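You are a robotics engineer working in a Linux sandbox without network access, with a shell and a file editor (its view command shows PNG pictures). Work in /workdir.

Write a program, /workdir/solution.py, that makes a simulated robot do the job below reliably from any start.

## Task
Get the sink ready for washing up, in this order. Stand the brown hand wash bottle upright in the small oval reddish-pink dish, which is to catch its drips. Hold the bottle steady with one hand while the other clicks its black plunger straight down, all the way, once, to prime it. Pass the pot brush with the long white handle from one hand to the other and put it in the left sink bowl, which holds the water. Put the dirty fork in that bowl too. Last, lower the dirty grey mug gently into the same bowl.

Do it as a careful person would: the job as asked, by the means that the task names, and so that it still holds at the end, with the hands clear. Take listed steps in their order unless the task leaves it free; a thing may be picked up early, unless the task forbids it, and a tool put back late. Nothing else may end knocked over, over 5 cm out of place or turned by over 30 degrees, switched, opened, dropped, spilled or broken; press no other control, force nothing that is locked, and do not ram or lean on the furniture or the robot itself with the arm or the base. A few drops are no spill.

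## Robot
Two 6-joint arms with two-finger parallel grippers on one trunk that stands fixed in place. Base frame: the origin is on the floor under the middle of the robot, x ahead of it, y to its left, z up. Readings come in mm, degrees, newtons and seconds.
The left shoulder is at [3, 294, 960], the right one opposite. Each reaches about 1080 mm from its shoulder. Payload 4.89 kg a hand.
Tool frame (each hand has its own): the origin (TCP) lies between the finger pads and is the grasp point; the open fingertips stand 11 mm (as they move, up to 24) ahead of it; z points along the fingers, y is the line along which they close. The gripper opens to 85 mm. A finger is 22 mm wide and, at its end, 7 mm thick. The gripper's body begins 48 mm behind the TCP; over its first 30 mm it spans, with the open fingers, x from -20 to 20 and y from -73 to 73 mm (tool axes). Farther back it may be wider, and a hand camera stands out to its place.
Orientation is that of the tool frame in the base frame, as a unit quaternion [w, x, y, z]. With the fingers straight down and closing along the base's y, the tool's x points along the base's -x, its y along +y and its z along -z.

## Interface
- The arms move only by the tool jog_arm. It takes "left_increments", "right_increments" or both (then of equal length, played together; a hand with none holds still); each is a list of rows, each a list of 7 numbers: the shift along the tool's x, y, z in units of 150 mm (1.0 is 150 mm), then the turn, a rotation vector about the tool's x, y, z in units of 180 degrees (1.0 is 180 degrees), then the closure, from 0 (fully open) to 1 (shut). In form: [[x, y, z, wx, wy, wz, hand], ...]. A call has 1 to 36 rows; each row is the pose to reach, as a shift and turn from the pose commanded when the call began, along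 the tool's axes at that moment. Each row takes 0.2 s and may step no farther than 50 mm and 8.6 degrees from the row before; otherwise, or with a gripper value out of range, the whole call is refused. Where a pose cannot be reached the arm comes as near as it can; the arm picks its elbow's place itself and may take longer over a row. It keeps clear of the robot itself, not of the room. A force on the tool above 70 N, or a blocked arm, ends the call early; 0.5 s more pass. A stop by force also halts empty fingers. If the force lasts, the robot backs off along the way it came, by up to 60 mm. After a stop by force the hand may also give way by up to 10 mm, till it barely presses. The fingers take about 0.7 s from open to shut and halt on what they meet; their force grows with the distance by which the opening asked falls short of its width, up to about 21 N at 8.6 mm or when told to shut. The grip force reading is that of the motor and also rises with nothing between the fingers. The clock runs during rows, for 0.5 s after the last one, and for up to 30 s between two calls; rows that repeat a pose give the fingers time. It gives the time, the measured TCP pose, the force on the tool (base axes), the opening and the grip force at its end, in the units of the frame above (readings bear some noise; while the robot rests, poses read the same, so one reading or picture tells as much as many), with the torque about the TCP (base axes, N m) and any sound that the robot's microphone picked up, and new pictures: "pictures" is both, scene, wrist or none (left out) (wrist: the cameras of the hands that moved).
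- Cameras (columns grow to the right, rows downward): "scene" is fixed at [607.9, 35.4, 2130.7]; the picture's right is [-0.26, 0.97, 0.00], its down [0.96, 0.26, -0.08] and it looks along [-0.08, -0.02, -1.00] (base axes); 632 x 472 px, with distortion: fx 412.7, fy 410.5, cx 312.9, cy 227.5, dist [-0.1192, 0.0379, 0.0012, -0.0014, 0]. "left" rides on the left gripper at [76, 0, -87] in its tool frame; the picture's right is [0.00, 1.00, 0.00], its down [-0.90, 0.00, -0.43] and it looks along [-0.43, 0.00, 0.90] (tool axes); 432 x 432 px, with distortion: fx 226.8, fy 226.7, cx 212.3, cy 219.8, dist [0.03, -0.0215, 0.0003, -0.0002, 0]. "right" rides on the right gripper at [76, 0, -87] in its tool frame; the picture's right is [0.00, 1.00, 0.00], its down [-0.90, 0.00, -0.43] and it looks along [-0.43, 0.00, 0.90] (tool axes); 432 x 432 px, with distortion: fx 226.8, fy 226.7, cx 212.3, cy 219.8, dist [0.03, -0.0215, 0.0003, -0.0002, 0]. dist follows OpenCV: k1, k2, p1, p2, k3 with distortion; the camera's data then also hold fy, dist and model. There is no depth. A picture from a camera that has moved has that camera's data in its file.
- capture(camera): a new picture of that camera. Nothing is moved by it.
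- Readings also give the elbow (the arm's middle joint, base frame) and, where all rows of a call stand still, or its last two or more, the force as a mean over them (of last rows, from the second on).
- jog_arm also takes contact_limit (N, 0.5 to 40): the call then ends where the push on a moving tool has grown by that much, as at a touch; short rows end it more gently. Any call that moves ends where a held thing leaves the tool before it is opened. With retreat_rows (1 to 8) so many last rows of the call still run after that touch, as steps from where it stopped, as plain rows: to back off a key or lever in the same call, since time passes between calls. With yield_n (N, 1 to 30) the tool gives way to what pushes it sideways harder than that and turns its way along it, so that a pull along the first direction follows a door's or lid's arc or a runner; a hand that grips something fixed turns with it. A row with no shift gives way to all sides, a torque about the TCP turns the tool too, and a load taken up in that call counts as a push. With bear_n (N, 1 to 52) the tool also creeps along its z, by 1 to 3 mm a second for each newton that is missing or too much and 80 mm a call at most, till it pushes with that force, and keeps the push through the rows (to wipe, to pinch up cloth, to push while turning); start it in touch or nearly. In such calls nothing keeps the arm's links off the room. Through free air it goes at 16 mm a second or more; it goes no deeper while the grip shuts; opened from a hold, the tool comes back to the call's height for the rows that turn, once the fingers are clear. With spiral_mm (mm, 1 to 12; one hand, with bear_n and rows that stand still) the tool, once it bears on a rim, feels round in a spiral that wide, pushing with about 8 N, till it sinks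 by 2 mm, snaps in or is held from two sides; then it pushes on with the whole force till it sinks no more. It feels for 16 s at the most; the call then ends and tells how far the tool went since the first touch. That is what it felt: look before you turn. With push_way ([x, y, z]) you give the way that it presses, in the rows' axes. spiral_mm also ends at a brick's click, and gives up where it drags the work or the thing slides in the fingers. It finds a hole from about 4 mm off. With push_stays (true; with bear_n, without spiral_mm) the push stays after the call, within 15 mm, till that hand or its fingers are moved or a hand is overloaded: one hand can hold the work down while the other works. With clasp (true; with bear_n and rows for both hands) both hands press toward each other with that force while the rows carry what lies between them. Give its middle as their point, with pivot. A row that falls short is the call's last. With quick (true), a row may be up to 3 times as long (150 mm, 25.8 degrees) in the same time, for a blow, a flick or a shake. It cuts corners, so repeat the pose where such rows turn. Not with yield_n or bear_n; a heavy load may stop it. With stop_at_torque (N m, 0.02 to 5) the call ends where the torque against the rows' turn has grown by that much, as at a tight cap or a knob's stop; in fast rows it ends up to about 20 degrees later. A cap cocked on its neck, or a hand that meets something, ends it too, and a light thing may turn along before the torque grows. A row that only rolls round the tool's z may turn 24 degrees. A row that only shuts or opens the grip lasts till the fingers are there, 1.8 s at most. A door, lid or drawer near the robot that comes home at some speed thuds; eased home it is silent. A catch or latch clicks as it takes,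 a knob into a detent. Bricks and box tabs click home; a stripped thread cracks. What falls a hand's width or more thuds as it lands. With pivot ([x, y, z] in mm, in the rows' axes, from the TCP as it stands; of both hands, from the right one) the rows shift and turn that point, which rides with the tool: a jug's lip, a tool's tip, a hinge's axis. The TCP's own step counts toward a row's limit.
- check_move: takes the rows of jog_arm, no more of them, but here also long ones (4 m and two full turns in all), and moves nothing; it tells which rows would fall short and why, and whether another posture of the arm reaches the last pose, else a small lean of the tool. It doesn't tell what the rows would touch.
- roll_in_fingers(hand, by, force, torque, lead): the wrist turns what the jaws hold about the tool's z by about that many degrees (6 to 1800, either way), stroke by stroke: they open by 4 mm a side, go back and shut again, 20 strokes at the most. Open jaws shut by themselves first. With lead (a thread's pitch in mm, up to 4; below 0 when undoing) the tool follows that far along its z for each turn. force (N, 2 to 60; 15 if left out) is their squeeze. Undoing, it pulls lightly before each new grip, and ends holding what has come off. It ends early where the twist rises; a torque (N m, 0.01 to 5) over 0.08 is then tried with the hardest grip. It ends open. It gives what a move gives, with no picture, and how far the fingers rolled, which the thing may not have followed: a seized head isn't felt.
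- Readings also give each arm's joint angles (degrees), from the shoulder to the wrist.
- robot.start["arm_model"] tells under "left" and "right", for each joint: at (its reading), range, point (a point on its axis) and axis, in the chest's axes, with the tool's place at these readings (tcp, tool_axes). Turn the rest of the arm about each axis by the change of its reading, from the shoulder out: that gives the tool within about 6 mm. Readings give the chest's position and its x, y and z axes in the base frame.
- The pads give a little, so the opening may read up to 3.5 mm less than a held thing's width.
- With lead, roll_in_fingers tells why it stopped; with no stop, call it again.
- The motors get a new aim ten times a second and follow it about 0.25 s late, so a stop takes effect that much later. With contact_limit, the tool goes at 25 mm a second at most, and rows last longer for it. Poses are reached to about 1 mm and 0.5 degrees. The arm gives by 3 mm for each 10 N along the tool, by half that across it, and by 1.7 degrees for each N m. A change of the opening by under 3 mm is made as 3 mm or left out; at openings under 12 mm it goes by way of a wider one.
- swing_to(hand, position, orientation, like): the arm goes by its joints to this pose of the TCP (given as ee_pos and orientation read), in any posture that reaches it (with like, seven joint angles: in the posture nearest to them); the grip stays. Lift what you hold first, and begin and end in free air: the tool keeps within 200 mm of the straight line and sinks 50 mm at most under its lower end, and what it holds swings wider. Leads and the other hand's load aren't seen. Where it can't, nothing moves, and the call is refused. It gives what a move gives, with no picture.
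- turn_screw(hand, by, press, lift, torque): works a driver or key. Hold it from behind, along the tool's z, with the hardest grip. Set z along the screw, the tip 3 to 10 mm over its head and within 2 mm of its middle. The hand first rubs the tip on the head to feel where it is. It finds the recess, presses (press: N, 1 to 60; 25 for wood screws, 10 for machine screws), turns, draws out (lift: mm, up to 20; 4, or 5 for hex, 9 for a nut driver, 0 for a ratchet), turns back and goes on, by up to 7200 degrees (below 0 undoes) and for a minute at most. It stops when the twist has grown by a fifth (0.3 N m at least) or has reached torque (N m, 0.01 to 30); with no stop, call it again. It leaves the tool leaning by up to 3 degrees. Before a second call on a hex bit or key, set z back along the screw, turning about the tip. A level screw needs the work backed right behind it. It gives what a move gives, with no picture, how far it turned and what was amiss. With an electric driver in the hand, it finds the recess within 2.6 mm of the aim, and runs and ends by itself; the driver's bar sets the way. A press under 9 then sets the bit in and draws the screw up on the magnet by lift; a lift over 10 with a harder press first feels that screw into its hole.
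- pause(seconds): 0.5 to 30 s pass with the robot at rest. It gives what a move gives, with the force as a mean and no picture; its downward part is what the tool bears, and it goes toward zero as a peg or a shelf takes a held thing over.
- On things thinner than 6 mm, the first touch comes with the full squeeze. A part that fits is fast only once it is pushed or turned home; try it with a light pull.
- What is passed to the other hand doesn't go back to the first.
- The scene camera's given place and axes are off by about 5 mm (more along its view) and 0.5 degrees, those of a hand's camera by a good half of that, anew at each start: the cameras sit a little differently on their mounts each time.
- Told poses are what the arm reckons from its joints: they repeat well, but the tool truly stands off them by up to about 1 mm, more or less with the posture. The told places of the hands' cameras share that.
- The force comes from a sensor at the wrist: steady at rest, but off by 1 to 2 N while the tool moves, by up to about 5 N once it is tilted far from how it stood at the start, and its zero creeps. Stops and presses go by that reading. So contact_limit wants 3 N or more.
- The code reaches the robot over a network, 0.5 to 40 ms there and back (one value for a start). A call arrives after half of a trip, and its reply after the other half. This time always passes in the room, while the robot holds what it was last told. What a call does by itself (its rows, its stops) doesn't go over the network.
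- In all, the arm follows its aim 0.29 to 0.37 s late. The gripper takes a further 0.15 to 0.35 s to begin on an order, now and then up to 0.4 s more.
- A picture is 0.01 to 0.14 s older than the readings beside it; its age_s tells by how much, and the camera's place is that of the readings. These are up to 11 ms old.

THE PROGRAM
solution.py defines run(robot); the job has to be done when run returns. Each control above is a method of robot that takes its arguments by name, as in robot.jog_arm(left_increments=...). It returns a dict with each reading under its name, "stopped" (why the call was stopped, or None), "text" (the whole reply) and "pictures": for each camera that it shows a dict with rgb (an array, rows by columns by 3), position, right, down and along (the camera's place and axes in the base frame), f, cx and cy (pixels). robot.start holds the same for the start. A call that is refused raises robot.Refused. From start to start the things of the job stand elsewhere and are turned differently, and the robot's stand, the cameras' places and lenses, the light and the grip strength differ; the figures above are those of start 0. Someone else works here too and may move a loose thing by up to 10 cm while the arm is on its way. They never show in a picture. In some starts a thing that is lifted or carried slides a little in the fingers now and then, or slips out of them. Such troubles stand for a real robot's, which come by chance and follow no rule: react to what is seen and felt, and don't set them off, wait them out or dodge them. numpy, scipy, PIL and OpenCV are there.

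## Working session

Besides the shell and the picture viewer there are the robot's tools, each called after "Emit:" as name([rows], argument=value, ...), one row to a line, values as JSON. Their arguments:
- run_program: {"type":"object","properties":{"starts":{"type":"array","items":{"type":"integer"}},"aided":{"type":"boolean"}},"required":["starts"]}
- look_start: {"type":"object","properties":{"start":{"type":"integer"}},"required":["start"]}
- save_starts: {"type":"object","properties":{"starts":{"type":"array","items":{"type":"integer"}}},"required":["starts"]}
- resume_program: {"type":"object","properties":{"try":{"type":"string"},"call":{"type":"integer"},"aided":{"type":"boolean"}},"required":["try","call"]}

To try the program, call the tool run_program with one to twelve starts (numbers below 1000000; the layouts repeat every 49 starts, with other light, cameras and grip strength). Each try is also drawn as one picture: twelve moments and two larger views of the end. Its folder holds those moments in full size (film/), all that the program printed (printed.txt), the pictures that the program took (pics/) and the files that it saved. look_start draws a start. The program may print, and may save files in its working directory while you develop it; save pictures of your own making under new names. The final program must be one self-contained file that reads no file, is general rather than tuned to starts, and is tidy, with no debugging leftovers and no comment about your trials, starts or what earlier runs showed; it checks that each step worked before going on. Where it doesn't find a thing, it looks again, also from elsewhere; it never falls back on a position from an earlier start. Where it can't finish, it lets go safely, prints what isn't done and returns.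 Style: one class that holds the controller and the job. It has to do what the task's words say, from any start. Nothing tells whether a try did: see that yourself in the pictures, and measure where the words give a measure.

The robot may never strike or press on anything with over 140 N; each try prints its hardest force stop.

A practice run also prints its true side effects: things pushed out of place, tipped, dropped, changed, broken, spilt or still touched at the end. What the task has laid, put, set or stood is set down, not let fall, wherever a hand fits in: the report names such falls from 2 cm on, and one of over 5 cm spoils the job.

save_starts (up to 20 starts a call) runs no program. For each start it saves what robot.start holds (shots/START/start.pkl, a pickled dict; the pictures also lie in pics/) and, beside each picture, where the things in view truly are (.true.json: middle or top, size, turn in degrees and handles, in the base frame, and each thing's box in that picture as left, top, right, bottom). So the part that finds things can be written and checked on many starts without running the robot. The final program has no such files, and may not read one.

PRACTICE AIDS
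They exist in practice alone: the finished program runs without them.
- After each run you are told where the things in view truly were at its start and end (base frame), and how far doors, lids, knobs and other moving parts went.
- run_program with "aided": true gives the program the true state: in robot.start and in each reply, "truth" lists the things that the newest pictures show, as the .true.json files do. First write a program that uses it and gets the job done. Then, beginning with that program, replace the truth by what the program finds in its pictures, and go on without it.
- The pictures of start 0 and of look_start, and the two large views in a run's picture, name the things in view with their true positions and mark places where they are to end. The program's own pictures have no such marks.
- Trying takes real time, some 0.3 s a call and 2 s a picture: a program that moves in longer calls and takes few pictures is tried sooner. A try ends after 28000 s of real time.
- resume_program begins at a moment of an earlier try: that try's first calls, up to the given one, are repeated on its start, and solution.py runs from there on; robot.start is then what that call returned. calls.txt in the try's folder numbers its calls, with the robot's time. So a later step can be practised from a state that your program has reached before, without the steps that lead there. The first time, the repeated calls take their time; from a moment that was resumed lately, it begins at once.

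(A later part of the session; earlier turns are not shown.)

Emit:
run_program(starts=[159,162,151,1,10,16,46,0,146,143,155,158], aided=true)

```text
start 159: the program ran to its end; ended at 432 s after 157 calls; force stops 0; side effects: amber soap tipped; picture: runs/052_start159/film.png
truly, at the start (base frame, mm): hand wash bottle middle [847.0, -56.0, 1007.0], turned -108.0 degrees; trinket dish middle [319.0, 60.0, 919.0], turned -161.0 degrees; black hand wash pump middle [845.0, -55.0, 1122.0], slid to -0.0 (shut 0.0, open 12.0); pot brush middle [589.0, -722.0, 770.0], turned 12.0 degrees; left sink bowl top [588.0, -245.0, 751.0], turned -90.0 degrees; dirty fork middle [307.0, -307.0, 921.0], turned -70.0 degrees; dirty mug middle [352.0, 516.0, 957.0], turned 173.0 degrees; cutlery holder middle [664.0, 55.0, 995.0], turned -90.0 degrees
truly, at the end (base frame, mm): hand wash bottle middle [468.0, -355.0, 832.0], turned 133.0 degrees; trinket dish middle [319.0, 60.0, 919.0], turned -160.0 degrees; black hand wash pump middle [407.0, -397.0, 920.0], slid to -0.0 (shut 0.0, open 12.0); pot brush middle [589.0, -722.0, 770.0], turned 12.0 degrees; dirty fork middle [307.0, -307.0, 921.0], turned -70.0 degrees; dirty mug middle [352.0, 516.0, 957.0], turned 173.0 degrees; pull-down spray head middle [630.0, -603.0, 1108.0], slid to -0.0 (shut 0.0, open 60.0); tap heat collar middle [826.0, -489.0, 990.0], turned to 0.0 degrees (shut 0.0, open 60.0); hand soap bottle middle [853.0, -169.0, 984.0], turned -63.0 degrees; tap lever middle [817.0, -499.0, 1041.0], turned to 0.0 degrees (shut 0.0, open 40.0); grey hand soap pump middle [851.0, -170.0, 1078.0], slid to -0.0 (shut 0.0, open 12.0); cutlery holder middle [664.0, 55.0, 995.0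], turned -90.0 degrees; cutting board middle [879.0, -426.0, 1046.0], turned -90.0 degrees
truly, parts that move: black hand wash pump slides from 0 (shut) to 12 (open) mm: -0 at the start, -0 to 0.1 on the way, -0 at the end; pull-down spray head slides from 0 (shut) to 60 (open) mm: -0 at the start, -0 to -0 on the way, -0 at the end; tap spout turns from 0 (shut) to -75 (open) degrees: 0 at the start, 0 to 0 on the way, 0 at the end; utensil drawer slides from 0 (shut) to 400 (open) mm: 0 at the start, 0 to 0 on the way, 0 at the end; grey hand soap pump slides from 0 (shut) to 12 (open) mm: -0 at the start, -0 to -0 on the way, -0 at the end; tap lever turns from 0 (shut) to 40 (open) degrees: 0 at the start, 0 to 0 on the way, 0 at the end; tap heat collar turns from 0 (shut) to 60 (open) degrees: 0 at the start, 0 to 0 on the way, 0 at the end
tch 1.0 0.6s K[-315.3  139.2 -171. ] err [313.7 -25.9 164. ] 56 tilt 42
SUM #66 spot bottle left NO match 1.0 0.7s K[-350.9  351.8   35.4] err [    493.2    -145.3 -100746. ] -98 tilt 42
SUM #69 spot bottle right NO match 2.0 0.6s K[-271.   312.1   35.4] err [ 409.5 -176.4  168. ] -98 tilt 42
SUM #71 spot bottle right NO match 3.0 0.6s K[-316.6  244.6   35.6] err [391.5 -97.  164. ] -98 tilt 42
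SUM #74 spot bottle left NO match 2.0 0.6s K[-271.   312.1   35.4] err [ 409.6 -176.5  168. ] -98 tilt 42
SUM #77 spot bottle right ok match 6.6 0.4s K[  -3.5   47.3 -173. ] moved 410.4 152 err [  33.5 -190.4    4. ] 54 tilt 42
SUM #78 spot dish right NO match 2.0 0.2s K[-270.7  305.  -158.6] err [1.7 1.8 0. ] 1 tilt 0
SUM #86 spot bottle right NO match 4.0 0.7s K[   8.    33.1 -164.8] err [  15.2 -189.1    4. ] 62 tilt 42
SUM #89 spot bottle left ok match 7.6 0.7s K[   5.8   36.2 -158.6] moved 14.5 14 err [  19.  -189.6    4. ] 68 tilt 42
SUM #92 spot bottle right NO match 2.6 0.5s K[   2.8  -60.6 -159.1] err [ -49.6 -121.2    4. ] 68 tilt 42
SUM #99 spot bottle right ok match 4.8 0.4s K[   6.4   30.4 -158.6] moved 5.8 0 err [  14.3 -186.1    4. ] 68 tilt 42
SUM #101 spot bottle right NO match 1.6 0.3s K[   3.5  -92.5 -163.5] err [-73.3 -99.9   4. ] 63 tilt 42
SUM #108 spot bottle right ok match 4.3 0.6s K[   7.1   30.2 -161.9] moved 0.7 3 err [  13.7 -186.5    4. ] 65 tilt 42
SUM #111 spot bottle right NO match 1.0 0.5s K[ -29.7  -98.1 -162.1] err [-54.8 -71.9   4. ] 65 tilt 42
SUM #118 spot bottle right ok match 5.9 0.7s K[-105.7  -98.9  123.3] moved 171.4 75 err [ -3.3 -15.9   4. ] -10 tilt 42
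SUM #120 spot bottle right NO match 2.0 0.5s K[-63.2 -49.7 119.6] err [  3.5 -80.5   4. ] -14 tilt 42
SUM #129 spot bottle right ok match 7.8 0.5s K[-87.1 -82.7  20.4] moved 40.2 56 err [ -4.2 -40.6   4. ] -113 tilt 42
SUM #138 spot bottle right NO match 4.0 0.5s K[-56.3 -37.4 -38.7] err [  7.8 -93.9   4. ] -172 tilt 42
SUM #145 spot bottle right ok match 6.6 0.3s K[-100.9  -87.9  -23.1] moved 30.6 22 err [  1.4 -26.9   4. ] -156 tilt 42
SUM #147 spot bottle right NO match 2.4 0.4s K[ -78.8  -74.3 -154.4] err [ -3.8 -52.3   4. ] 72 tilt 42
SUM #156 spot bottle right NO match 3.7 0.4s K[-89.4 -83.2 125.6] err [ -3.  -38.6   4. ] -8 tilt 42
Stopped: try after try has failed.
Not done: stand the bottle in the dish; prime the pump; pass the brush into the left bowl; put the fork into the left bowl; lower the mug into the left bowl; see that the bottle still stands in the dish

start 162: the program ran to its end; ended at 151 s after 69 calls; force stops 0; side effects: none; picture: runs/052_start162/film.png
truly, at the start (base frame, mm): hand wash bottle middle [845.0, 91.0, 1007.0], turned -92.0 degrees; trinket dish middle [332.0, 310.0, 919.0], turned -98.0 degrees; black hand wash pump middle [842.0, 91.0, 1122.0], slid to -0.0 (shut 0.0, open 12.0); pot brush middle [589.0, -572.0, 770.0], turned 12.0 degrees; left sink bowl top [588.0, -95.0, 751.0], turned -90.0 degrees; dirty fork middle [328.0, -383.0, 921.0], turned 91.0 degrees; dirty mug middle [452.0, 629.0, 957.0], turned -64.0 degrees; cutlery holder middle [664.0, 205.0, 995.0], turned -90.0 degrees; baking pan middle [772.0, 295.0, 1120.0], turned -90.0 degrees; dish rack middle [655.0, 326.0, 1012.0], turned -90.0 degrees
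truly, at the end (base frame, mm): hand wash bottle middle [328.0, 305.0, 1007.0], turned -47.0 degrees; trinket dish middle [332.0, 310.0, 919.0], turned -99.0 degrees; black hand wash pump middle [326.0, 303.0, 1122.0], slid to -0.0 (shut 0.0, open 12.0); pot brush middle [589.0, -572.0, 770.0], turned 12.0 degrees; left sink bowl top [588.0, -95.0, 751.0], turned -90.0 degrees; dirty fork middle [328.0, -383.0, 921.0], turned 91.0 degrees; dirty mug middle [452.0, 629.0, 957.0], turned -64.0 degrees; dish rack middle [655.0, 326.0, 1012.0], turned -90.0 degrees; pull-down spray head middle [630.0, -453.0, 1108.0], slid to -0.0 (shut 0.0, open 60.0); dish rack drip tray middle [655.0, 326.0, 918.0], turned -90.0 degrees; cutlery holder middle [664.0, 205.0, 995.0], turned -90.0 degrees; baking pan middle [772.0, 295.0, 1120.0], turned -90.0 degrees; tap spout middle [746.0, -348.0, 1314.0], turned to 0.0 degrees (shut 0.0, open -75.0)
truly, parts that move: black hand wash pump slides from 0 (shut) to 12 (open) mm: -0 at the start, -0 to 12 on the way, -0 at the end; pull-down spray head slides from 0 (shut) to 60 (open) mm: -0 at the start, -0 to -0 on the way, -0 at the end; tap spout turns from 0 (shut) to -75 (open) degrees: 0 at the start, 0 to 0 on the way, 0 at the end; grey hand soap pump slides from 0 (shut) to 12 (open) mm: -0 at the start, -0 to -0 on the way, -0 at the end; utensil drawer slides from 0 (shut) to 400 (open) mm: 0 at the start, 0 to 0 on the way, 0 at the end
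SUM PRESS now 12.0 depth 13.9 push 26 pdip 80 off 2.0 | holder left dip 20 phi 162 yawerr 4 ahead 11.3 zc 165.1 w 26.4 dM 0.15 F0 [0.5 3.1 0.9] tilt 0

start 151: the program ran to its end; ended at 166 s after 69 calls; force stops 0; side effects: none; picture: runs/052_start151/film.png
truly, at the start (base frame, mm): hand wash bottle middle [865.0, 98.0, 1007.0], turned -71.0 degrees; trinket dish middle [375.0, 423.0, 919.0], turned -124.0 degrees; black hand wash pump middle [863.0, 97.0, 1122.0], slid to -0.0 (shut 0.0, open 12.0); pot brush middle [639.0, -572.0, 770.0], turned 12.0 degrees; left sink bowl top [638.0, -95.0, 751.0], turned -90.0 degrees; dirty fork middle [354.0, -380.0, 921.0], turned -87.0 degrees; dirty mug middle [362.0, 588.0, 957.0], turned 172.0 degrees
truly, at the end (base frame, mm): hand wash bottle middle [373.0, 425.0, 1007.0], turned -67.0 degrees; trinket dish middle [375.0, 423.0, 919.0], turned -124.0 degrees; black hand wash pump middle [371.0, 424.0, 1122.0], slid to -0.0 (shut 0.0, open 12.0); pot brush middle [639.0, -572.0, 770.0], turned 12.0 degrees; left sink bowl top [638.0, -95.0, 751.0], turned -90.0 degrees; dirty fork middle [354.0, -380.0, 921.0], turned -87.0 degrees; dirty mug middle [362.0, 588.0, 957.0], turned 172.0 degrees; dish rack middle [705.0, 326.0, 1012.0], turned -90.0 degrees; dish rack drip tray middle [705.0, 326.0, 918.0], turned -90.0 degrees; cutlery holder middle [714.0, 205.0, 995.0], turned -90.0 degrees; utensil drawer middle [507.0, 427.0, 748.0], slid to 0.0 (shut 0.0, open 400.0)
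truly, parts that move: black hand wash pump slides from 0 (shut) to 12 (open) mm: -0 at the start, -0 to 12 on the way, -0 at the end; pull-down spray head slides from 0 (shut) to 60 (open) mm: -0 at the start, -0 to -0 on the way, -0 at the end; utensil drawer slides from 0 (shut) to 400 (open) mm: 0 at the start, 0 to 0 on the way, 0 at the end; grey hand soap pump slides from 0 (shut) to 12 (open) mm: -0 at the start, -0 to -0 on the way, -0 at the end; tap spout turns from 0 (shut) to -75 (open) degrees: 0 at the start, 0 to 0 on the way, 0 at the end
SUM PRESS now 12.0 depth 14.5 push 25 pdip 90 off 2.1 | holder right dip 20 phi 66 yawerr -1 ahead 6.4 zc 166.1 w 26.4 dM 0.11 F0 [-2.  -1.4 -1.2] tilt 0

start 1: the program ran to its end; ended at 181 s after 49 calls; force stops 0; side effects: none; picture: runs/052_start1/film.png
truly, at the start (base frame, mm): hand wash bottle middle [1022.0, 382.0, 1007.0], turned 124.0 degrees; trinket dish middle [478.0, 496.0, 919.0], turned 108.0 degrees; black hand wash pump middle [1024.0, 383.0, 1122.0], slid to -0.0 (shut 0.0, open 12.0); pot brush middle [739.0, -272.0, 770.0], turned 12.0 degrees; left sink bowl top [738.0, 205.0, 751.0], turned -90.0 degrees; dirty fork middle [472.0, -209.0, 921.0], turned -91.0 degrees; dirty mug middle [526.0, 955.0, 957.0], turned 27.0 degrees
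truly, at the end (base frame, mm): hand wash bottle middle [470.0, 243.0, 1004.0], turned 99.0 degrees; trinket dish middle [478.0, 496.0, 919.0], turned 108.0 degrees; black hand wash pump middle [471.0, 243.0, 1119.0], slid to -0.0 (shut 0.0, open 12.0); pot brush middle [739.0, -272.0, 770.0], turned 12.0 degrees; left sink bowl top [738.0, 205.0, 751.0], turned -90.0 degrees; dirty fork middle [472.0, -209.0, 921.0], turned -91.0 degrees; dirty mug middle [526.0, 955.0, 957.0], turned 27.0 degrees; big plastic cup middle [476.0, -628.0, 1052.0], turned -45.0 degrees; big plastic cup middle [476.0, -628.0, 1032.0], turned -113.0 degrees; vinegar jug cap middle [626.0, -619.0, 1219.0], turned -89.0 degrees; big plastic cup middle [476.0, -628.0, 1012.0], turned -90.0 degrees; cleaning vinegar jug middle [622.0, -641.0, 1067.0], turned -89.0 degrees
truly, parts that move: black hand wash pump slides from 0 (shut) to 12 (open) mm: -0 at the start, -0 to -0 on the way, -0 at the end; grey hand soap pump slides from 0 (shut) to 12 (open) mm: -0 at the start, -0 to -0 on the way, -0 at the end; pull-down spray head slides from 0 (shut) to 60 (open) mm: -0 at the start, -0 to -0 on the way, -0 at the end
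SUM again   berth bottle left K[-255.  292.  914.] yaw 30 tilt 0 cost 7.0 sep -43 armgap 76 q[-47.  18.  87.  38.  62.  11.]
SUM again   berth bottle left K[-255.  292.  914.] yaw 8 tilt 0 cost 12.1 sep -43 armgap 45 q[  -3.   -5.  144.  199.  137. -157.]
SUM   sits False [-11.2  16.6   5.7] tilt 5.3
SUM again   berth bottle left K[-258.  297.  914.] yaw -22 tilt 0 cost 15.0 sep -43 armgap 58 q[-26.  31.  66.  30.  96.   3.]
SUM again   berth bottle left K[-258.  297.  914.] yaw 60 tilt 0 cost 21.4 sep -43 armgap 83 q[-57.   5. 102.  48.  49.  27.]
SUM again   berth bottle left K[-258.  297.  914.] yaw -53 tilt 0 cost 26.8 sep -43 armgap 48 q[-15.  29.  69.  33. 113.  -5.]
SUM again   berth bottle left K[-258.  297.  914.] yaw 52 tilt 0 cost 31.1 sep -43 armgap 78 q[  3.  -0. 116.  98. 156. -65.]
SUM again   berth bottle left K[-258.  297.  914.] yaw -60 tilt 0 cost 36.3 sep -43 armgap 52 q[-72. -41. 145. 104.  23.  95.]
SUM again   berth bottle left K[-258.  297.  914.] yaw -90 tilt 0 cost 41.2 sep -43 armgap 85 q[-67. -15. 122.  63.  33.  46.]
Stopped: there is no place within reach for the bottle.
Not done: stand the bottle in the dish; prime the pump; pass the brush into the left bowl; put the fork into the left bowl; lower the mug into the left bowl; see that the bottle still stands in the dish
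SUM again   berth bottle left K[-260. -240.  910.] yaw 8 tilt 0 cost 3.5 sep 44 armgap 82 q[13. 23. 82. 58. 34. 44.]
SUM again   berth bottle left K[-260. -120.  910.] yaw 38 tilt 0 cost 5.1 sep 164 armgap 82 q[ -4.  -0. 114.  84.  27.  63.]
SUM again   berth bottle left K[-260.    0.  910.] yaw -52 tilt 0 cost 5.9 sep 214 armgap 74 q[10. 37. 57. 27. 89.  6.]
SUM again   berth bottle left K[-260.  -60.  910.] yaw 68 tilt 0 cost 7.2 sep 224 armgap 67 q[-14. -17. 139. 136.  24. 110.]
SUM again   berth bottle left K[-260.   60.  910.] yaw -22 tilt 0 cost 7.4 sep 154 armgap 49 q[  26.   -5.  143.  196.  132. -152.]

start 10: the program ran to its end; ended at 163 s after 68 calls; force stops 0; side effects: none; picture: runs/052_start10/film.png
truly, at the start (base frame, mm): hand wash bottle middle [1018.0, -398.0, 1007.0], turned 11.0 degrees; trinket dish middle [519.0, -195.0, 919.0], turned -88.0 degrees; black hand wash pump middle [1018.0, -401.0, 1122.0], slid to -0.0 (shut 0.0, open 12.0); pot brush middle [739.0, -1072.0, 770.0], turned 12.0 degrees; left sink bowl top [738.0, -595.0, 751.0], turned -90.0 degrees; dirty fork middle [478.0, -791.0, 921.0], turned -91.0 degrees; dirty mug middle [479.0, 69.0, 957.0], turned 59.0 degrees
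truly, at the end (base frame, mm): hand wash bottle middle [521.0, -189.0, 1007.0], turned 89.0 degrees; trinket dish middle [519.0, -195.0, 919.0], turned -88.0 degrees; black hand wash pump middle [523.0, -189.0, 1122.0], slid to -0.0 (shut 0.0, open 12.0); pot brush middle [739.0, -1072.0, 770.0], turned 12.0 degrees; left sink bowl top [738.0, -595.0, 751.0], turned -90.0 degrees; dirty fork middle [478.0, -791.0, 921.0], turned -91.0 degrees; dirty mug middle [479.0, 69.0, 957.0], turned 59.0 degrees; utensil drawer middle [607.0, -74.0, 748.0], slid to 0.0 (shut 0.0, open 400.0); dish rack middle [805.0, -174.0, 1012.0], turned -90.0 degrees; dish rack drip tray middle [805.0, -174.0, 918.0], turned -90.0 degrees; cutlery holder middle [814.0, -295.0, 995.0], turned -90.0 degrees
truly, parts that move: black hand wash pump slides from 0 (shut) to 12 (open) mm: -0 at the start, -0 to 12 on the way, -0 at the end; utensil drawer slides from 0 (shut) to 400 (open) mm: 0 at the start, 0 to 0 on the way, 0 at the end; grey hand soap pump slides from 0 (shut) to 12 (open) mm: -0 at the start, -0 to -0 on the way, -0 at the end; tap spout turns from 0 (shut) to -75 (open) degrees: 0 at the start, 0 to 0 on the way, 0 at the end; pull-down spray head slides from 0 (shut) to 60 (open) mm: -0 at the start, -0 to -0 on the way, -0 at the end
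SUM PRESS now 12.0 depth 14.2 push 25 pdip 90 off 2.1 | holder left dip 12 phi 168 yawerr 3 ahead 8.3 zc 166.2 w 26.4 dM 0.01 F0 [-3.3 -0.4  3.5] tilt 0

start 16: the program ran to its end; ended at 159 s after 70 calls; force stops 0; side effects: none; picture: runs/052_start16/film.png
truly, at the start (base frame, mm): hand wash bottle middle [873.0, 54.0, 1007.0], turned -53.0 degrees; trinket dish middle [299.0, 242.0, 919.0], turned 7.0 degrees; black hand wash pump middle [871.0, 52.0, 1122.0], slid to -0.0 (shut 0.0, open 12.0); pot brush middle [589.0, -622.0, 770.0], turned 12.0 degrees; left sink bowl top [588.0, -145.0, 751.0], turned -90.0 degrees; dirty fork middle [286.0, -506.0, 921.0], turned -105.0 degrees; dirty mug middle [309.0, 380.0, 957.0], turned -54.0 degrees; tap spout middle [746.0, -398.0, 1314.0], turned to 0.0 degrees (shut 0.0, open -75.0); pull-down spray head middle [630.0, -503.0, 1108.0], slid to -0.0 (shut 0.0, open 60.0); tap lever middle [817.0, -399.0, 1041.0], turned to 0.0 degrees (shut 0.0, open 40.0); tap heat collar middle [826.0, -388.0, 990.0], turned to 0.0 degrees (shut 0.0, open 60.0); cutting board middle [879.0, -326.0, 1046.0], turned -90.0 degrees; grey hand soap pump middle [851.0, -70.0, 1078.0], slid to -0.0 (shut 0.0, open 12.0)
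truly, at the end (base frame, mm): hand wash bottle middle [295.0, 246.0, 1007.0], turned 9.0 degrees; trinket dish middle [299.0, 242.0, 919.0], turned 8.0 degrees; black hand wash pump middle [295.0, 244.0, 1122.0], slid to -0.0 (shut 0.0, open 12.0); pot brush middle [589.0, -622.0, 770.0], turned 12.0 degrees; left sink bowl top [588.0, -145.0, 751.0], turned -90.0 degrees; dirty fork middle [286.0, -506.0, 921.0], turned -105.0 degrees; dirty mug middle [309.0, 380.0, 957.0], turned -54.0 degrees; pull-down spray head middle [630.0, -503.0, 1108.0], slid to -0.0 (shut 0.0, open 60.0); dish rack middle [655.0, 276.0, 1012.0], turned -90.0 degrees; dish rack drip tray middle [655.0, 276.0, 918.0], turned -90.0 degrees; utensil drawer middle [457.0, 376.0, 748.0], slid to 0.0 (shut 0.0, open 400.0); cutlery holder middle [664.0, 156.0, 995.0], turned -90.0 degrees; tap spout middle [746.0, -398.0, 1314.0], turned to 0.0 degrees (shut 0.0, open -75.0); baking pan middle [775.0, 251.0, 1120.0], turned -89.0 degrees
truly, parts that move: black hand wash pump slides from 0 (shut) to 12 (open) mm: -0 at the start, -0 to 12 on the way, -0 at the end; tap spout turns from 0 (shut) to -75 (open) degrees: 0 at the start, 0 to 0 on the way, 0 at the end; pull-down spray head slides from 0 (shut) to 60 (open) mm: -0 at the start, -0 to -0 on the way, -0 at the end; tap lever turns from 0 (shut) to 40 (open) degrees: 0 at the start, 0 to 0 on the way, 0 at the end; tap heat collar turns from 0 (shut) to 60 (open) degrees: 0 at the start, 0 to 0 on the way, 0 at the end; grey hand soap pump slides from 0 (shut) to 12 (open) mm: -0 at the start, -0 to -0 on the way, -0 at the end; utensil drawer slides from 0 (shut) to 400 (open) mm: 0 at the start, 0 to 0 on the way, 0 at the end
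SUM PRESS now 12.0 depth 14.9 push 27 pdip 90 off 2.6 | holder left dip 12 phi 141 yawerr -1 ahead 11.2 zc 165.4 w 26.0 dM 0.08 F0 [ 0.1 -3.2 -2.2] tilt 0

start 46: the program ran to its end; ended at 156 s after 70 calls; force stops 0; side effects: none; picture: runs/052_start46/film.png
truly, at the start (base frame, mm): hand wash bottle middle [906.0, -154.0, 1007.0], turned -94.0 degrees; trinket dish middle [363.0, 164.0, 919.0], turned 8.0 degrees; black hand wash pump middle [903.0, -154.0, 1122.0], slid to -0.0 (shut 0.0, open 12.0); pot brush middle [639.0, -622.0, 770.0], turned 12.0 degrees; left sink bowl top [638.0, -145.0, 751.0], turned -90.0 degrees; dirty fork middle [326.0, -464.0, 921.0], turned -94.0 degrees; dirty mug middle [362.0, 526.0, 957.0], turned 141.0 degrees
truly, at the end (base frame, mm): hand wash bottle middle [362.0, 164.0, 1007.0], turned -11.0 degrees; trinket dish middle [363.0, 164.0, 919.0], turned 8.0 degrees; black hand wash pump middle [362.0, 162.0, 1122.0], slid to -0.0 (shut 0.0, open 12.0); pot brush middle [639.0, -622.0, 770.0], turned 12.0 degrees; left sink bowl top [638.0, -145.0, 751.0], turned -90.0 degrees; dirty fork middle [326.0, -464.0, 921.0], turned -94.0 degrees; dirty mug middle [362.0, 526.0, 957.0], turned 141.0 degrees; dish rack middle [705.0, 276.0, 1012.0], turned -90.0 degrees; cutlery holder middle [714.0, 155.0, 995.0], turned -90.0 degrees; dish rack drip tray middle [705.0, 276.0, 918.0], turned -90.0 degrees; vinegar jug cap middle [526.0, -969.0, 1219.0], turned -89.0 degrees; pull-down spray head middle [680.0, -503.0, 1108.0], slid to -0.0 (shut 0.0, open 60.0); big plastic cup middle [376.0, -978.0, 1052.0], turned -45.0 degrees; big plastic cup middle [376.0, -978.0, 1032.0], turned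 -113.0 degrees; big plastic cup middle [376.0, -978.0, 1012.0], turned -90.0 degrees; baking pan middle [822.0, 245.0, 1120.0], turned -90.0 degrees
truly, parts that move: black hand wash pump slides from 0 (shut) to 12 (open) mm: -0 at the start, -0 to 12 on the way, -0 at the end; pull-down spray head slides from 0 (shut) to 60 (open) mm: -0 at the start, -0 to -0 on the way, -0 at the end; utensil drawer slides from 0 (shut) to 400 (open) mm: 0 at the start, 0 to 0 on the way, 0 at the end; grey hand soap pump slides from 0 (shut) to 12 (open) mm: -0 at the start, -0 to -0 on the way, -0 at the end; tap spout turns from 0 (shut) to -75 (open) degrees: 0 at the start, 0 to 0 on the way, 0 at the end; tap lever turns from 0 (shut) to 40 (open) degrees: 0 at the start, 0 to 0 on the way, 0 at the end; tap heat collar turns from 0 (shut) to 60 (open) degrees: 0 at the start, 0 to 0 on the way, 0 at the end
SUM PRESS now 12.0 depth 13.7 push 26 pdip 90 off 1.9 | holder left dip 12 phi 180 yawerr -1 ahead 10.7 zc 164.6 w 25.6 dM 0.01 F0 [-2.9 -0.9  0. ] tilt 0

start 0: the program ran to its end; ended at 155 s after 69 calls; force stops 0; side effects: none; picture: runs/052_start0/film.png
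truly, at the start (base frame, mm): hand wash bottle middle [883.0, 87.0, 1007.0], turned 45.0 degrees; trinket dish middle [349.0, 94.0, 919.0], turned -107.0 degrees; black hand wash pump middle [885.0, 85.0, 1122.0], slid to -0.0 (shut 0.0, open 12.0); pot brush middle [639.0, -572.0, 770.0], turned 12.0 degrees; left sink bowl top [638.0, -95.0, 751.0], turned -90.0 degrees; dirty fork middle [368.0, -297.0, 921.0], turned -84.0 degrees; dirty mug middle [369.0, 418.0, 957.0], turned 45.0 degrees
truly, at the end (base frame, mm): hand wash bottle middle [343.0, 97.0, 1007.0], turned 89.0 degrees; trinket dish middle [349.0, 94.0, 919.0], turned -107.0 degrees; black hand wash pump middle [346.0, 97.0, 1122.0], slid to -0.0 (shut 0.0, open 12.0); pot brush middle [639.0, -572.0, 770.0], turned 12.0 degrees; left sink bowl top [638.0, -95.0, 751.0], turned -90.0 degrees; dirty fork middle [368.0, -297.0, 921.0], turned -84.0 degrees; dirty mug middle [369.0, 418.0, 957.0], turned 45.0 degrees; vinegar jug cap middle [526.0, -919.0, 1219.0], turned -89.0 degrees; cutlery holder middle [714.0, 205.0, 995.0], turned -90.0 degrees; big plastic cup middle [376.0, -928.0, 1052.0], turned -45.0 degrees; big plastic cup middle [376.0, -928.0, 1032.0], turned -113.0 degrees; dish rack middle [705.0, 326.0, 1012.0], turned -90.0 degrees; big plastic cup middle [376.0, -928.0, 1012.0], turned -90.0 degrees; dish rack drip tray middle [705.0, 326.0, 918.0], turned -90.0 degrees; cleaning vinegar jug middle [522.0, -941.0, 1067.0], turned -89.0 degrees; pull-down spray head middle [680.0, -453.0, 1108.0], slid to -0.0 (shut 0.0, open 60.0)
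truly, parts that move: black hand wash pump slides from 0 (shut) to 12 (open) mm: -0 at the start, -0 to 12 on the way, -0 at the end; pull-down spray head slides from 0 (shut) to 60 (open) mm: -0 at the start, -0 to -0 on the way, -0 at the end; utensil drawer slides from 0 (shut) to 400 (open) mm: 0 at the start, 0 to 0 on the way, 0 at the end; grey hand soap pump slides from 0 (shut) to 12 (open) mm: -0 at the start, -0 to -0 on the way, -0 at the end; tap spout turns from 0 (shut) to -75 (open) degrees: 0 at the start, 0 to 0 on the way, 0 at the end
SUM PRESS now 12.0 depth 13.9 push 25 pdip 90 off 1.1 | holder left dip 20 phi 72 yawerr 4 ahead 11.5 zc 165.0 w 26.0 dM 0.04 F0 [-1.3 -1.4  0.9] tilt 0

start 146: the program ran to its end; ended at 167 s after 71 calls; force stops 0; side effects: none; picture: runs/052_start146/film.png
truly, at the start (base frame, mm): hand wash bottle middle [907.0, 41.0, 1007.0], turned -93.0 degrees; trinket dish middle [365.0, 339.0, 919.0], turned -156.0 degrees; black hand wash pump middle [904.0, 41.0, 1122.0], slid to -0.0 (shut 0.0, open 12.0); pot brush middle [639.0, -622.0, 770.0], turned 12.0 degrees; left sink bowl top [638.0, -145.0, 751.0], turned -90.0 degrees; dirty fork middle [335.0, -540.0, 921.0], turned 85.0 degrees; dirty mug middle [365.0, 583.0, 957.0], turned 11.0 degrees
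truly, at the end (base frame, mm): hand wash bottle middle [364.0, 341.0, 1007.0], turned -32.0 degrees; trinket dish middle [365.0, 339.0, 919.0], turned -156.0 degrees; black hand wash pump middle [363.0, 339.0, 1122.0], slid to -0.0 (shut 0.0, open 12.0); pot brush middle [639.0, -622.0, 770.0], turned 12.0 degrees; left sink bowl top [638.0, -145.0, 751.0], turned -90.0 degrees; dirty fork middle [335.0, -540.0, 921.0], turned 85.0 degrees; dirty mug middle [365.0, 583.0, 957.0], turned 11.0 degrees; dish rack middle [705.0, 276.0, 1012.0], turned -90.0 degrees; cutlery holder middle [714.0, 155.0, 995.0], turned -90.0 degrees; dish rack drip tray middle [705.0, 276.0, 918.0], turned -90.0 degrees
truly, parts that move: black hand wash pump slides from 0 (shut) to 12 (open) mm: -0 at the start, -0 to 12 on the way, -0 at the end; pull-down spray head slides from 0 (shut) to 60 (open) mm: -0 at the start, -0 to -0 on the way, -0 at the end; utensil drawer slides from 0 (shut) to 400 (open) mm: 0 at the start, 0 to 0 on the way, 0 at the end; grey hand soap pump slides from 0 (shut) to 12 (open) mm: -0 at the start, -0 to -0 on the way, -0 at the end; tap spout turns from 0 (shut) to -75 (open) degrees: 0 at the start, 0 to 0 on the way, 0 at the end; tap lever turns from 0 (shut) to 40 (open) degrees: 0 at the start, 0 to 0 on the way, 0 at the end; tap heat collar turns from 0 (shut) to 60 (open) degrees: 0 at the start, 0 to 0 on the way, 0 at the end
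SUM PRESS now 12.0 depth 13.8 push 26 pdip 90 off 1.2 | holder right dip 4 phi 3 yawerr -5 ahead 9.6 zc 165.8 w 25.7 dM 0.08 F0 [-0.4 -1.3 -0.3] tilt 0

start 143: the program ran to its end; ended at 191 s after 78 calls; force stops 0; side effects: none; picture: runs/052_start143/film.png
truly, at the start (base frame, mm): hand wash bottle middle [960.0, 91.0, 1007.0], turned -85.0 degrees; trinket dish middle [410.0, 221.0, 919.0], turned -65.0 degrees; black hand wash pump middle [958.0, 91.0, 1122.0], slid to -0.0 (shut 0.0, open 12.0); pot brush middle [689.0, -572.0, 770.0], turned 12.0 degrees; left sink bowl top [688.0, -95.0, 751.0], turned -90.0 degrees; dirty fork middle [378.0, -362.0, 921.0], turned -81.0 degrees; dirty mug middle [492.0, 650.0, 957.0], turned 88.0 degrees
truly, at the end (base frame, mm): hand wash bottle middle [412.0, 223.0, 1007.0], turned -13.0 degrees; trinket dish middle [410.0, 221.0, 919.0], turned -65.0 degrees; black hand wash pump middle [412.0, 221.0, 1122.0], slid to -0.0 (shut 0.0, open 12.0); pot brush middle [689.0, -572.0, 770.0], turned 12.0 degrees; left sink bowl top [688.0, -95.0, 751.0], turned -90.0 degrees; dirty fork middle [378.0, -362.0, 921.0], turned -81.0 degrees; dirty mug middle [492.0, 650.0, 957.0], turned 88.0 degrees; vinegar jug cap middle [576.0, -919.0, 1219.0], turned -89.0 degrees; dish rack middle [755.0, 326.0, 1012.0], turned -90.0 degrees; cutlery holder middle [764.0, 205.0, 995.0], turned -90.0 degrees; big plastic cup middle [426.0, -928.0, 1052.0], turned -45.0 degrees; dish rack drip tray middle [755.0, 326.0, 918.0], turned -90.0 degrees; big plastic cup middle [426.0, -928.0, 1032.0], turned -113.0 degrees; big plastic cup middle [426.0, -928.0, 1012.0], turned -90.0 degrees; cleaning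 vinegar jug middle [572.0, -941.0, 1067.0], turned -89.0 degrees
truly, parts that move: black hand wash pump slides from 0 (shut) to 12 (open) mm: -0 at the start, -0 to 12 on the way, -0 at the end; utensil drawer slides from 0 (shut) to 400 (open) mm: 0 at the start, 0 to 0 on the way, 0 at the end; grey hand soap pump slides from 0 (shut) to 12 (open) mm: -0 at the start, -0 to -0 on the way, -0 at the end; pull-down spray head slides from 0 (shut) to 60 (open) mm: -0 at the start, -0 to -0 on the way, -0 at the end; tap spout turns from 0 (shut) to -75 (open) degrees: 0 at the start, 0 to 0 on the way, 0 at the end
SUM #55 spot bottle right ok match 9.9 0.5s K[-264.1  328.4  156.8] moved 12.6 12 err [11.4 11.7  0. ] 170 tilt 0
SUM prime failed 56
SUM #59 spot bottle left ok match 16.3 0.7s K[-277.1  318.3  -16.5] moved 16.5 173 err [ 1. -1.  0.] -3 tilt 0
SUM PRESS now 12.0 depth 15.3 push 25 pdip 90 off 2.7 | holder left dip 20 phi 169 yawerr -4 ahead 7.7 zc 166.1 w 26.5 dM 0.10 F0 [ 0.4  2.7 -1.9] tilt 0

start 155: the program ran to its end; ended at 156 s after 70 calls; force stops 0; side effects: none; picture: runs/052_start155/film.png
truly, at the start (base frame, mm): hand wash bottle middle [972.0, -65.0, 1007.0], turned 126.0 degrees; trinket dish middle [432.0, 108.0, 919.0], turned -49.0 degrees; black hand wash pump middle [974.0, -64.0, 1122.0], slid to -0.0 (shut 0.0, open 12.0); pot brush middle [689.0, -722.0, 770.0], turned 12.0 degrees; left sink bowl top [688.0, -245.0, 751.0], turned -90.0 degrees; dirty fork middle [416.0, -582.0, 921.0], turned -102.0 degrees; dirty mug middle [485.0, 499.0, 957.0], turned 168.0 degrees
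truly, at the end (base frame, mm): hand wash bottle middle [430.0, 109.0, 1007.0], turned 129.0 degrees; trinket dish middle [432.0, 108.0, 919.0], turned -49.0 degrees; black hand wash pump middle [432.0, 111.0, 1122.0], slid to -0.0 (shut 0.0, open 12.0); pot brush middle [689.0, -722.0, 770.0], turned 12.0 degrees; left sink bowl top [688.0, -245.0, 751.0], turned -90.0 degrees; dirty fork middle [416.0, -582.0, 921.0], turned -102.0 degrees; dirty mug middle [485.0, 499.0, 957.0], turned 168.0 degrees; cutlery holder middle [764.0, 55.0, 995.0], turned -90.0 degrees
truly, parts that move: black hand wash pump slides from 0 (shut) to 12 (open) mm: -0 at the start, -0 to 12 on the way, -0 at the end; pull-down spray head slides from 0 (shut) to 60 (open) mm: -0 at the start, -0 to -0 on the way, -0 at the end; utensil drawer slides from 0 (shut) to 400 (open) mm: 0 at the start, 0 to 0 on the way, 0 at the end; grey hand soap pump slides from 0 (shut) to 12 (open) mm: -0 at the start, -0 to -0 on the way, -0 at the end; tap spout turns from 0 (shut) to -75 (open) degrees: 0 at the start, 0 to 0 on the way, 0 at the end
SUM PRESS now 12.0 depth 14.4 push 26 pdip 90 off 0.3 | holder right dip 20 phi 158 yawerr -7 ahead 8.5 zc 165.8 w 26.4 dM 0.04 F0 [ 0.2 -0.3  1. ] tilt 0

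start 158: the program ran to its end; ended at 154 s after 69 calls; force stops 0; side effects: none; picture: runs/052_start158/film.png
truly, at the start (base frame, mm): hand wash bottle middle [856.0, 150.0, 1007.0], turned -102.0 degrees; trinket dish middle [303.0, 324.0, 919.0], turned -94.0 degrees; black hand wash pump middle [854.0, 150.0, 1122.0], slid to -0.0 (shut 0.0, open 12.0); pot brush middle [589.0, -522.0, 770.0], turned 12.0 degrees; left sink bowl top [588.0, -45.0, 751.0], turned -90.0 degrees; dirty fork middle [277.0, -429.0, 921.0], turned 98.0 degrees; dirty mug middle [466.0, 662.0, 957.0], turned 60.0 degrees; cutlery holder middle [664.0, 255.0, 995.0], turned -90.0 degrees; baking pan middle [772.0, 345.0, 1120.0], turned -90.0 degrees; tap spout middle [746.0, -298.0, 1314.0], turned to 0.0 degrees (shut 0.0, open -75.0); dish rack middle [655.0, 376.0, 1012.0], turned -90.0 degrees
truly, at the end (base frame, mm): hand wash bottle middle [300.0, 324.0, 1007.0], turned -43.0 degrees; trinket dish middle [303.0, 324.0, 919.0], turned -94.0 degrees; black hand wash pump middle [299.0, 322.0, 1122.0], slid to -0.0 (shut 0.0, open 12.0); pot brush middle [589.0, -522.0, 770.0], turned 12.0 degrees; left sink bowl top [588.0, -45.0, 751.0], turned -90.0 degrees; dirty fork middle [277.0, -429.0, 921.0], turned 98.0 degrees; dirty mug middle [466.0, 662.0, 957.0], turned 60.0 degrees; cutlery holder middle [664.0, 255.0, 995.0], turned -90.0 degrees; dish rack middle [655.0, 376.0, 1012.0], turned -90.0 degrees; dish rack drip tray middle [655.0, 376.0, 918.0], turned -90.0 degrees; baking pan middle [772.0, 345.0, 1120.0], turned -90.0 degrees; utensil drawer middle [457.0, 476.0, 748.0], slid to 0.0 (shut 0.0, open 400.0)
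truly, parts that move: black hand wash pump slides from 0 (shut) to 12 (open) mm: -0 at the start, -0 to 12 on the way, -0 at the end; tap spout turns from 0 (shut) to -75 (open) degrees: 0 at the start, 0 to 0 on the way, 0 at the end; pull-down spray head slides from 0 (shut) to 60 (open) mm: -0 at the start, -0 to -0 on the way, -0 at the end; grey hand soap pump slides from 0 (shut) to 12 (open) mm: -0 at the start, -0 to -0 on the way, -0 at the end; utensil drawer slides from 0 (shut) to 400 (open) mm: 0 at the start, 0 to 0 on the way, 0 at the end
SUM PRESS now 12.0 depth 14.1 push 27 pdip 90 off 1.6 | holder right dip 20 phi 66 yawerr -1 ahead 8.6 zc 165.9 w 26.4 dM 0.06 F0 [-0.4  3.2 -0.7] tilt 0
```

```bash
cd /workdir
sed -n 1,62p runs/052_start159/log.txt | cut -c1-230
```

```text
   sink [ 587.9 -248.    -0.2] [588.0, -245.0, 751.0] mount {'left': array([-2.3,  3.3, -1.3]), 'right': array([-3.1, -0.6,  0.8])}
#4 t6.8 R play<play<travel<<genexpr> n11  p[ 330.4 -480.  1279.8] F[ 0.3  0.2 -0.4] M[-0.03, 0.04, 0.01] w85.1 g0.0  
#5 t9.8 L play<play<travel<<genexpr> n12  p[ 416.4  316.2 1167.5] F[-0.3  1.  -0.2] M[-0.17, -0.06, 0.01] w85.1 g0.0  
#6 spot mug left ok match 10.3 0.9s K[-219.8  760.2  125. ] err [0.6 1.  0. ] -48 tilt 0
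#7 t15.1 L play<play<travel<<genexpr> n18  p[ 379.3  137.9 1117.4] F[-0.6  0.4  0.7] M[-0.02, -0.12, 0.01] w85.1 g0.0  
#8 spot dish left ok match 14.5 0.3s K[-269.5  307.9   20.1] err [-0.5 -0.6  0. ] -179 tilt 0
#9 t18.9 L play<play<travel<<genexpr> n14  p[ 329.5  479.2 1280.9] F[0.  0.6 0.1] M[-0.07, -0.03, 0.0] w85.1 g0.0  
#10 t22.9 R play<play<travel<<genexpr> n17  p[ 704.4 -122.9 1200.4] F[ 0.7  2.6 -1.4] M[-0.24, -0.04, -0.15] w85.1 g0.0  
#11 spot bottle right ok match 8.8 0.5s K[260.8 192.2  49.4] err [-0.2  2.3  0. ] 157 tilt 0
#12 t27.1 R play<play<travel<<genexpr> n15  p[ 342.9 -450.1 1114.9] F[ 0.7 -0.4  0.4] M[0.08, 0.09, -0.04] w85.1 g0.1  
SUM #13 spot fork right NO match 0.3 5.9s K[-276.9  -68.4  -70.6] err [9.4 0.6 1. ] -1 tilt 2
#14 t36.1 R play<play<travel<<genexpr> n12  p[ 330.4 -479.6 1280.1] F[ 0.5 -0.1 -0.3] M[0.01, 0.06, 0.0] w85.1 g0.1  
#15 t42.5 L play<play<travel<<genexpr> n29  p[ 363.5 -407.3 1093.3] F[-1.4  0.   0.9] M[0.1, -0.19, 0.08] w85.1 g0.1  
   off by 5.5 mm 0.5 deg q [ 54.1  47.6  36.9  96.9  64.3 116.5] want [ 53.8  48.2  35.6  96.1  64.1 116.7]
SUM #16 spot fork left NO match 1.7 6.8s K[-274.6  -68.7  -72.1] err [10.4  2.6  1. ] -2 tilt 2
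#17 t55.8 L play<play<travel<<genexpr> n29  p[ 329.5  478.6 1282.8] F[-0.2  0.5  0.4] M[-0.07, -0.04, 0.01] w85.1 g0.1  
   off by 3.2 mm 0.6 deg q [-40.8 -28.1  89.1  60.9  90.5 -40.9] want [-41.5 -28.4  89.7  61.3  90.  -41.5]
#18 t58.1 R play<play<travel<<genexpr> n8  p[ 390.6 -417.5 1115.8] F[ 0.7 -0.9  1.1] M[0.13, 0.05, -0.03] w85.1 g0.0  
#19 spot fork right ok match 11.2 7.0s K[-280.4  -61.9  -70.2] err [ 2.1 -0.4  1. ] -0 tilt 2
#20 t67.4 R play<play<travel<<genexpr> n8  p[ 330.1 -480.  1279.9] F[0.4 0.2 0. ] M[-0.03, 0.06, -0.01] w85.1 g0.1  
#21 t71.5 L play<play<travel<<genexpr> n17  p[ 346.7  106.8 1119.1] F[-0.4  0.7  0.1] M[-0.06, -0.06, 0.04] w85.1 g0.0  
#22 spot dish left ok match 16.0 0.4s K[-270.1  307.8   19.7] moved 0.7 0 err [ 0.2 -0.7  0. ] -179 tilt 0
#23 t76.0 L play<play<travel<<genexpr> n17  p[ 330.1  479.9 1278.1] F[-0.2  0.4  0.6] M[-0.06, -0.05, 0.0] w85.1 g0.1  
#24 t80.0 R play<play<travel<<genexpr> n17  p[ 748.  -141.  1197.2] F[ 1.   1.5 -0.4] M[-0.14, 0.08, 0.03] w85.1 g0.1  
   off by 3.2 mm 0.5 deg q [  4.4  14.6  82.6 132.6  67.9 -28.3] want [  4.2  14.6  82.5 132.7  67.2 -28.4]
#25 spot bottle right ok match 12.2 0.5s K[259.5 192.4  56.7] moved 1.3 7 err [0. 1. 0.] 165 tilt 0
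   grip bottle right gaps 48 14 11 ahead 0 z[ 61.5  71.  -34.2] x[-22.4 -25.8 -94. ] q[  5.1  40.3  81.4 184.9  49.3 -18.3] 0.5s
#26 t82.7 R play<play<set_fingers<grasp n2  p[ 748.  -141.4 1197.3] F[ 1.   2.3 -0.9] M[-0.18, 0.04, -0.06] w43.6 g0.0  
#27 t85.1 R play<play<travel<grasp n9  p[ 795.9 -116.5 1113. ] F[ 3.1  2.7 -1. ] M[0.02, 0.09, 0.17] w43.6 g0.1  
#28 spot bottle right ok match 11.8 0.4s K[264.7 198.6  56.7] moved 8.1 0 err [-7.5  4.   0. ] 165 tilt 0
#29 t89.2 R play<play<follow<line n15 {'contact_limit': 6} p[ 829.8  -77.4 1097.7] F[ 2.9  2.9 -0.9] M[0.0, 0.08, 0.13] w43.6 g0.1  
#30 spot bottle right ok match 10.1 0.5s K[260.9 195.1  56.7] moved 5.2 0 err [-3.   1.4  0. ] 165 tilt 0
#31 t92.4 R play<play<follow<line n10 {'contact_limit': 6} p[ 849.   -53.4 1084.6] F[ 2.5  3.5 -0.6] M[-0.05, 0.08, 0.02] w43.6 g0.1  
#32 spot bottle right ok match 9.6 0.3s K[260.3 194.3  56.7] moved 1.0 0 err [-2.   1.2  0. ] 165 tilt 0
#33 t94.3 R play<play<set_fingers<pinch n2  p[ 849.5  -53.7 1084.3] F[ 2.4  3.2 -1.3] M[0.0, 0.0, 0.05] w25.9 g41.9  
#34 t95.7 R play<play<follow<line n4  p[ 849.5  -53.3 1097.7] F[ 2.7  3.3 -3.9] M[0.05, 0.02, 0.06] w25.9 g41.5  
#35 t97.5 R play<play<follow<line n6  p[ 818.1  -89.  1115. ] F[ 3.2  3.3 -4. ] M[0.05, 0.04, 0.12] w25.9 g42.2  
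   berth bottle right K[-270.  308.  914.] yaw 15 tilt 0 cost 2.7 sep -43 armgap 40 q[ 61.   9. 131. 206. 122.  13.]
#36 t104.0 R play<play<travel<put_down n26  p[ 319.8   61.  1159.6] F[ 1.5  3.2 -3.9] M[-0.03, -0.11, -0.19] w25.2 g41.7  
#37 t107.8 L play<play<travel<<genexpr> n16  p[ 294.9  190.4 1141.1] F[-1.3  0.   0.9] M[0.15, -0.07, 0.15] w85.1 g0.0  
#39 HELD bottle change 32 mm 7 deg tilt 6 off-side 28 centre err [-1.1 -1.8 -1.3] true tilt 5
#40 spot dish left ok match 12.2 0.3s K[-271.2  310.4 -158.3] moved 2.9 178 err [ 0.4 -3.5  0. ] 2 tilt 0
#41 t110.8 R play<play<follow<line n5  p[ 320.4   65.4 1145.1] F[ 2.1  3.  -3.7] M[0.02, -0.05, -0.1] w25.2 g41.7  
#43 HELD bottle change 1 mm 6 deg tilt 0 off-side 31 centre err [-0.8 -1.1 -1.3] true tilt 1
#44 spot dish left ok match 11.3 0.3s K[-271.2  310.3 -157.9] moved 0.2 0 err [ 0.4 -3.4  0. ] 3 tilt 0
#45 t113.9 R play<play<follow<line n5  p[ 321.3   65.3 1128.8] F[ 2.3  3.1 -3.5] M[0.03, -0.01, -0.06] w25.2 g41.7  
#46 t116.5 R play<play<follow<line n12 {'contact_limit': 4.0} p[ 320.6   65.2 1109.3] F[ 1.9  3.3 -1.5] M[0.02, -0.04, -0.09] w25.2 g42.0 stopped in row 10 (right hand): the force on the tool changed by as much as was asked; the c
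   lowered True [-0.2 -0.  -0. ]
#48 HELD bottle change 1 mm 1 deg tilt 1 off-side 35 centre err [-0.4 -1.1 -1.3] true tilt 1
#49 spot dish left ok match 10.5 0.3s K[-270.7  305.  -158.6] moved 5.3 1 err [1.7 1.8 0. ] 1 tilt 0
   sits True [-0.3  7.1  3.7] tilt 0.6
#50 t119.4 R play<play<set_fingers<release n2  p[ 320.7   65.2 1109. ] F[ 2.5  3.4 -3.6] M[-0.03, -0.07, -0.12] w43.9 g0.0  
#51 t121.8 R play<play<follow<line n9  p[ 254.6   17.  1131.2] F[ 2.6  3.6 -3.6] M[-0.03, -0.04, -0.12] w43.9 g0.1  
#52 t129.2 R play<play<travel<<genexpr> n32  p[ 331.2 -480.9 1278.7] F[ 0.6 -0.1  0. ] M[0.01, 0.08, 0.0] w43.9 g0.1  ['heard: thud']
#53 t131.0 L play<play<travel<<genexpr> n6  p[ 340.7  194.3 1196.7] F[-1.2  0.2  0.7] M[0.09, -0.1, 0.13] w85.1 g0.0  
SUM #54 spot bottle left NO match 0.4 0.6s K[-165.9  479.7  -17.7] err [ 460.  -367.8  164. ] -151 tilt 42
#55 t136.1 L play<play<travel<<genexpr> n19  p[ 329.4  479.3 1280.7] F[-0.9  0.4 -0.1] M[-0.06, -0.14, 0.02] w85.1 g0.1  
#56 t140.6 R play<play<travel<<genexpr> n19  p[ 340.7  -64.6 1195.7] F[2.9 0.8 0.6] M[-0.08, 0.29, 0.31] w43.9 g0.1  
SUM #57 spot bottle right NO match 0.2 0.6s K[-277.8  124.3   33.4] err [277.2 -43.  164. ] -100 tilt 42
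#58 t145.6 R play<play<travel<<genexpr> n19  p[ 330.7 -479.5 1280.4] F[ 1.   0.2 -0.2] M[-0.02, 0.14, -0.02] w43.9 g0.0  
#59 t150.1 L play<play<travel<<genexpr> n19  p[ 361.4  192.6 1196.6] F[-1.5  0.1  1.7] M[0.21, -0.16, 0.15] w85.1 g0.0  
SUM #60 spot bottle left NO match 1.5 0.6s K[-251.6  519.     1.2] err [ 547.1 -332.1  164. ] -132 tilt 42
```

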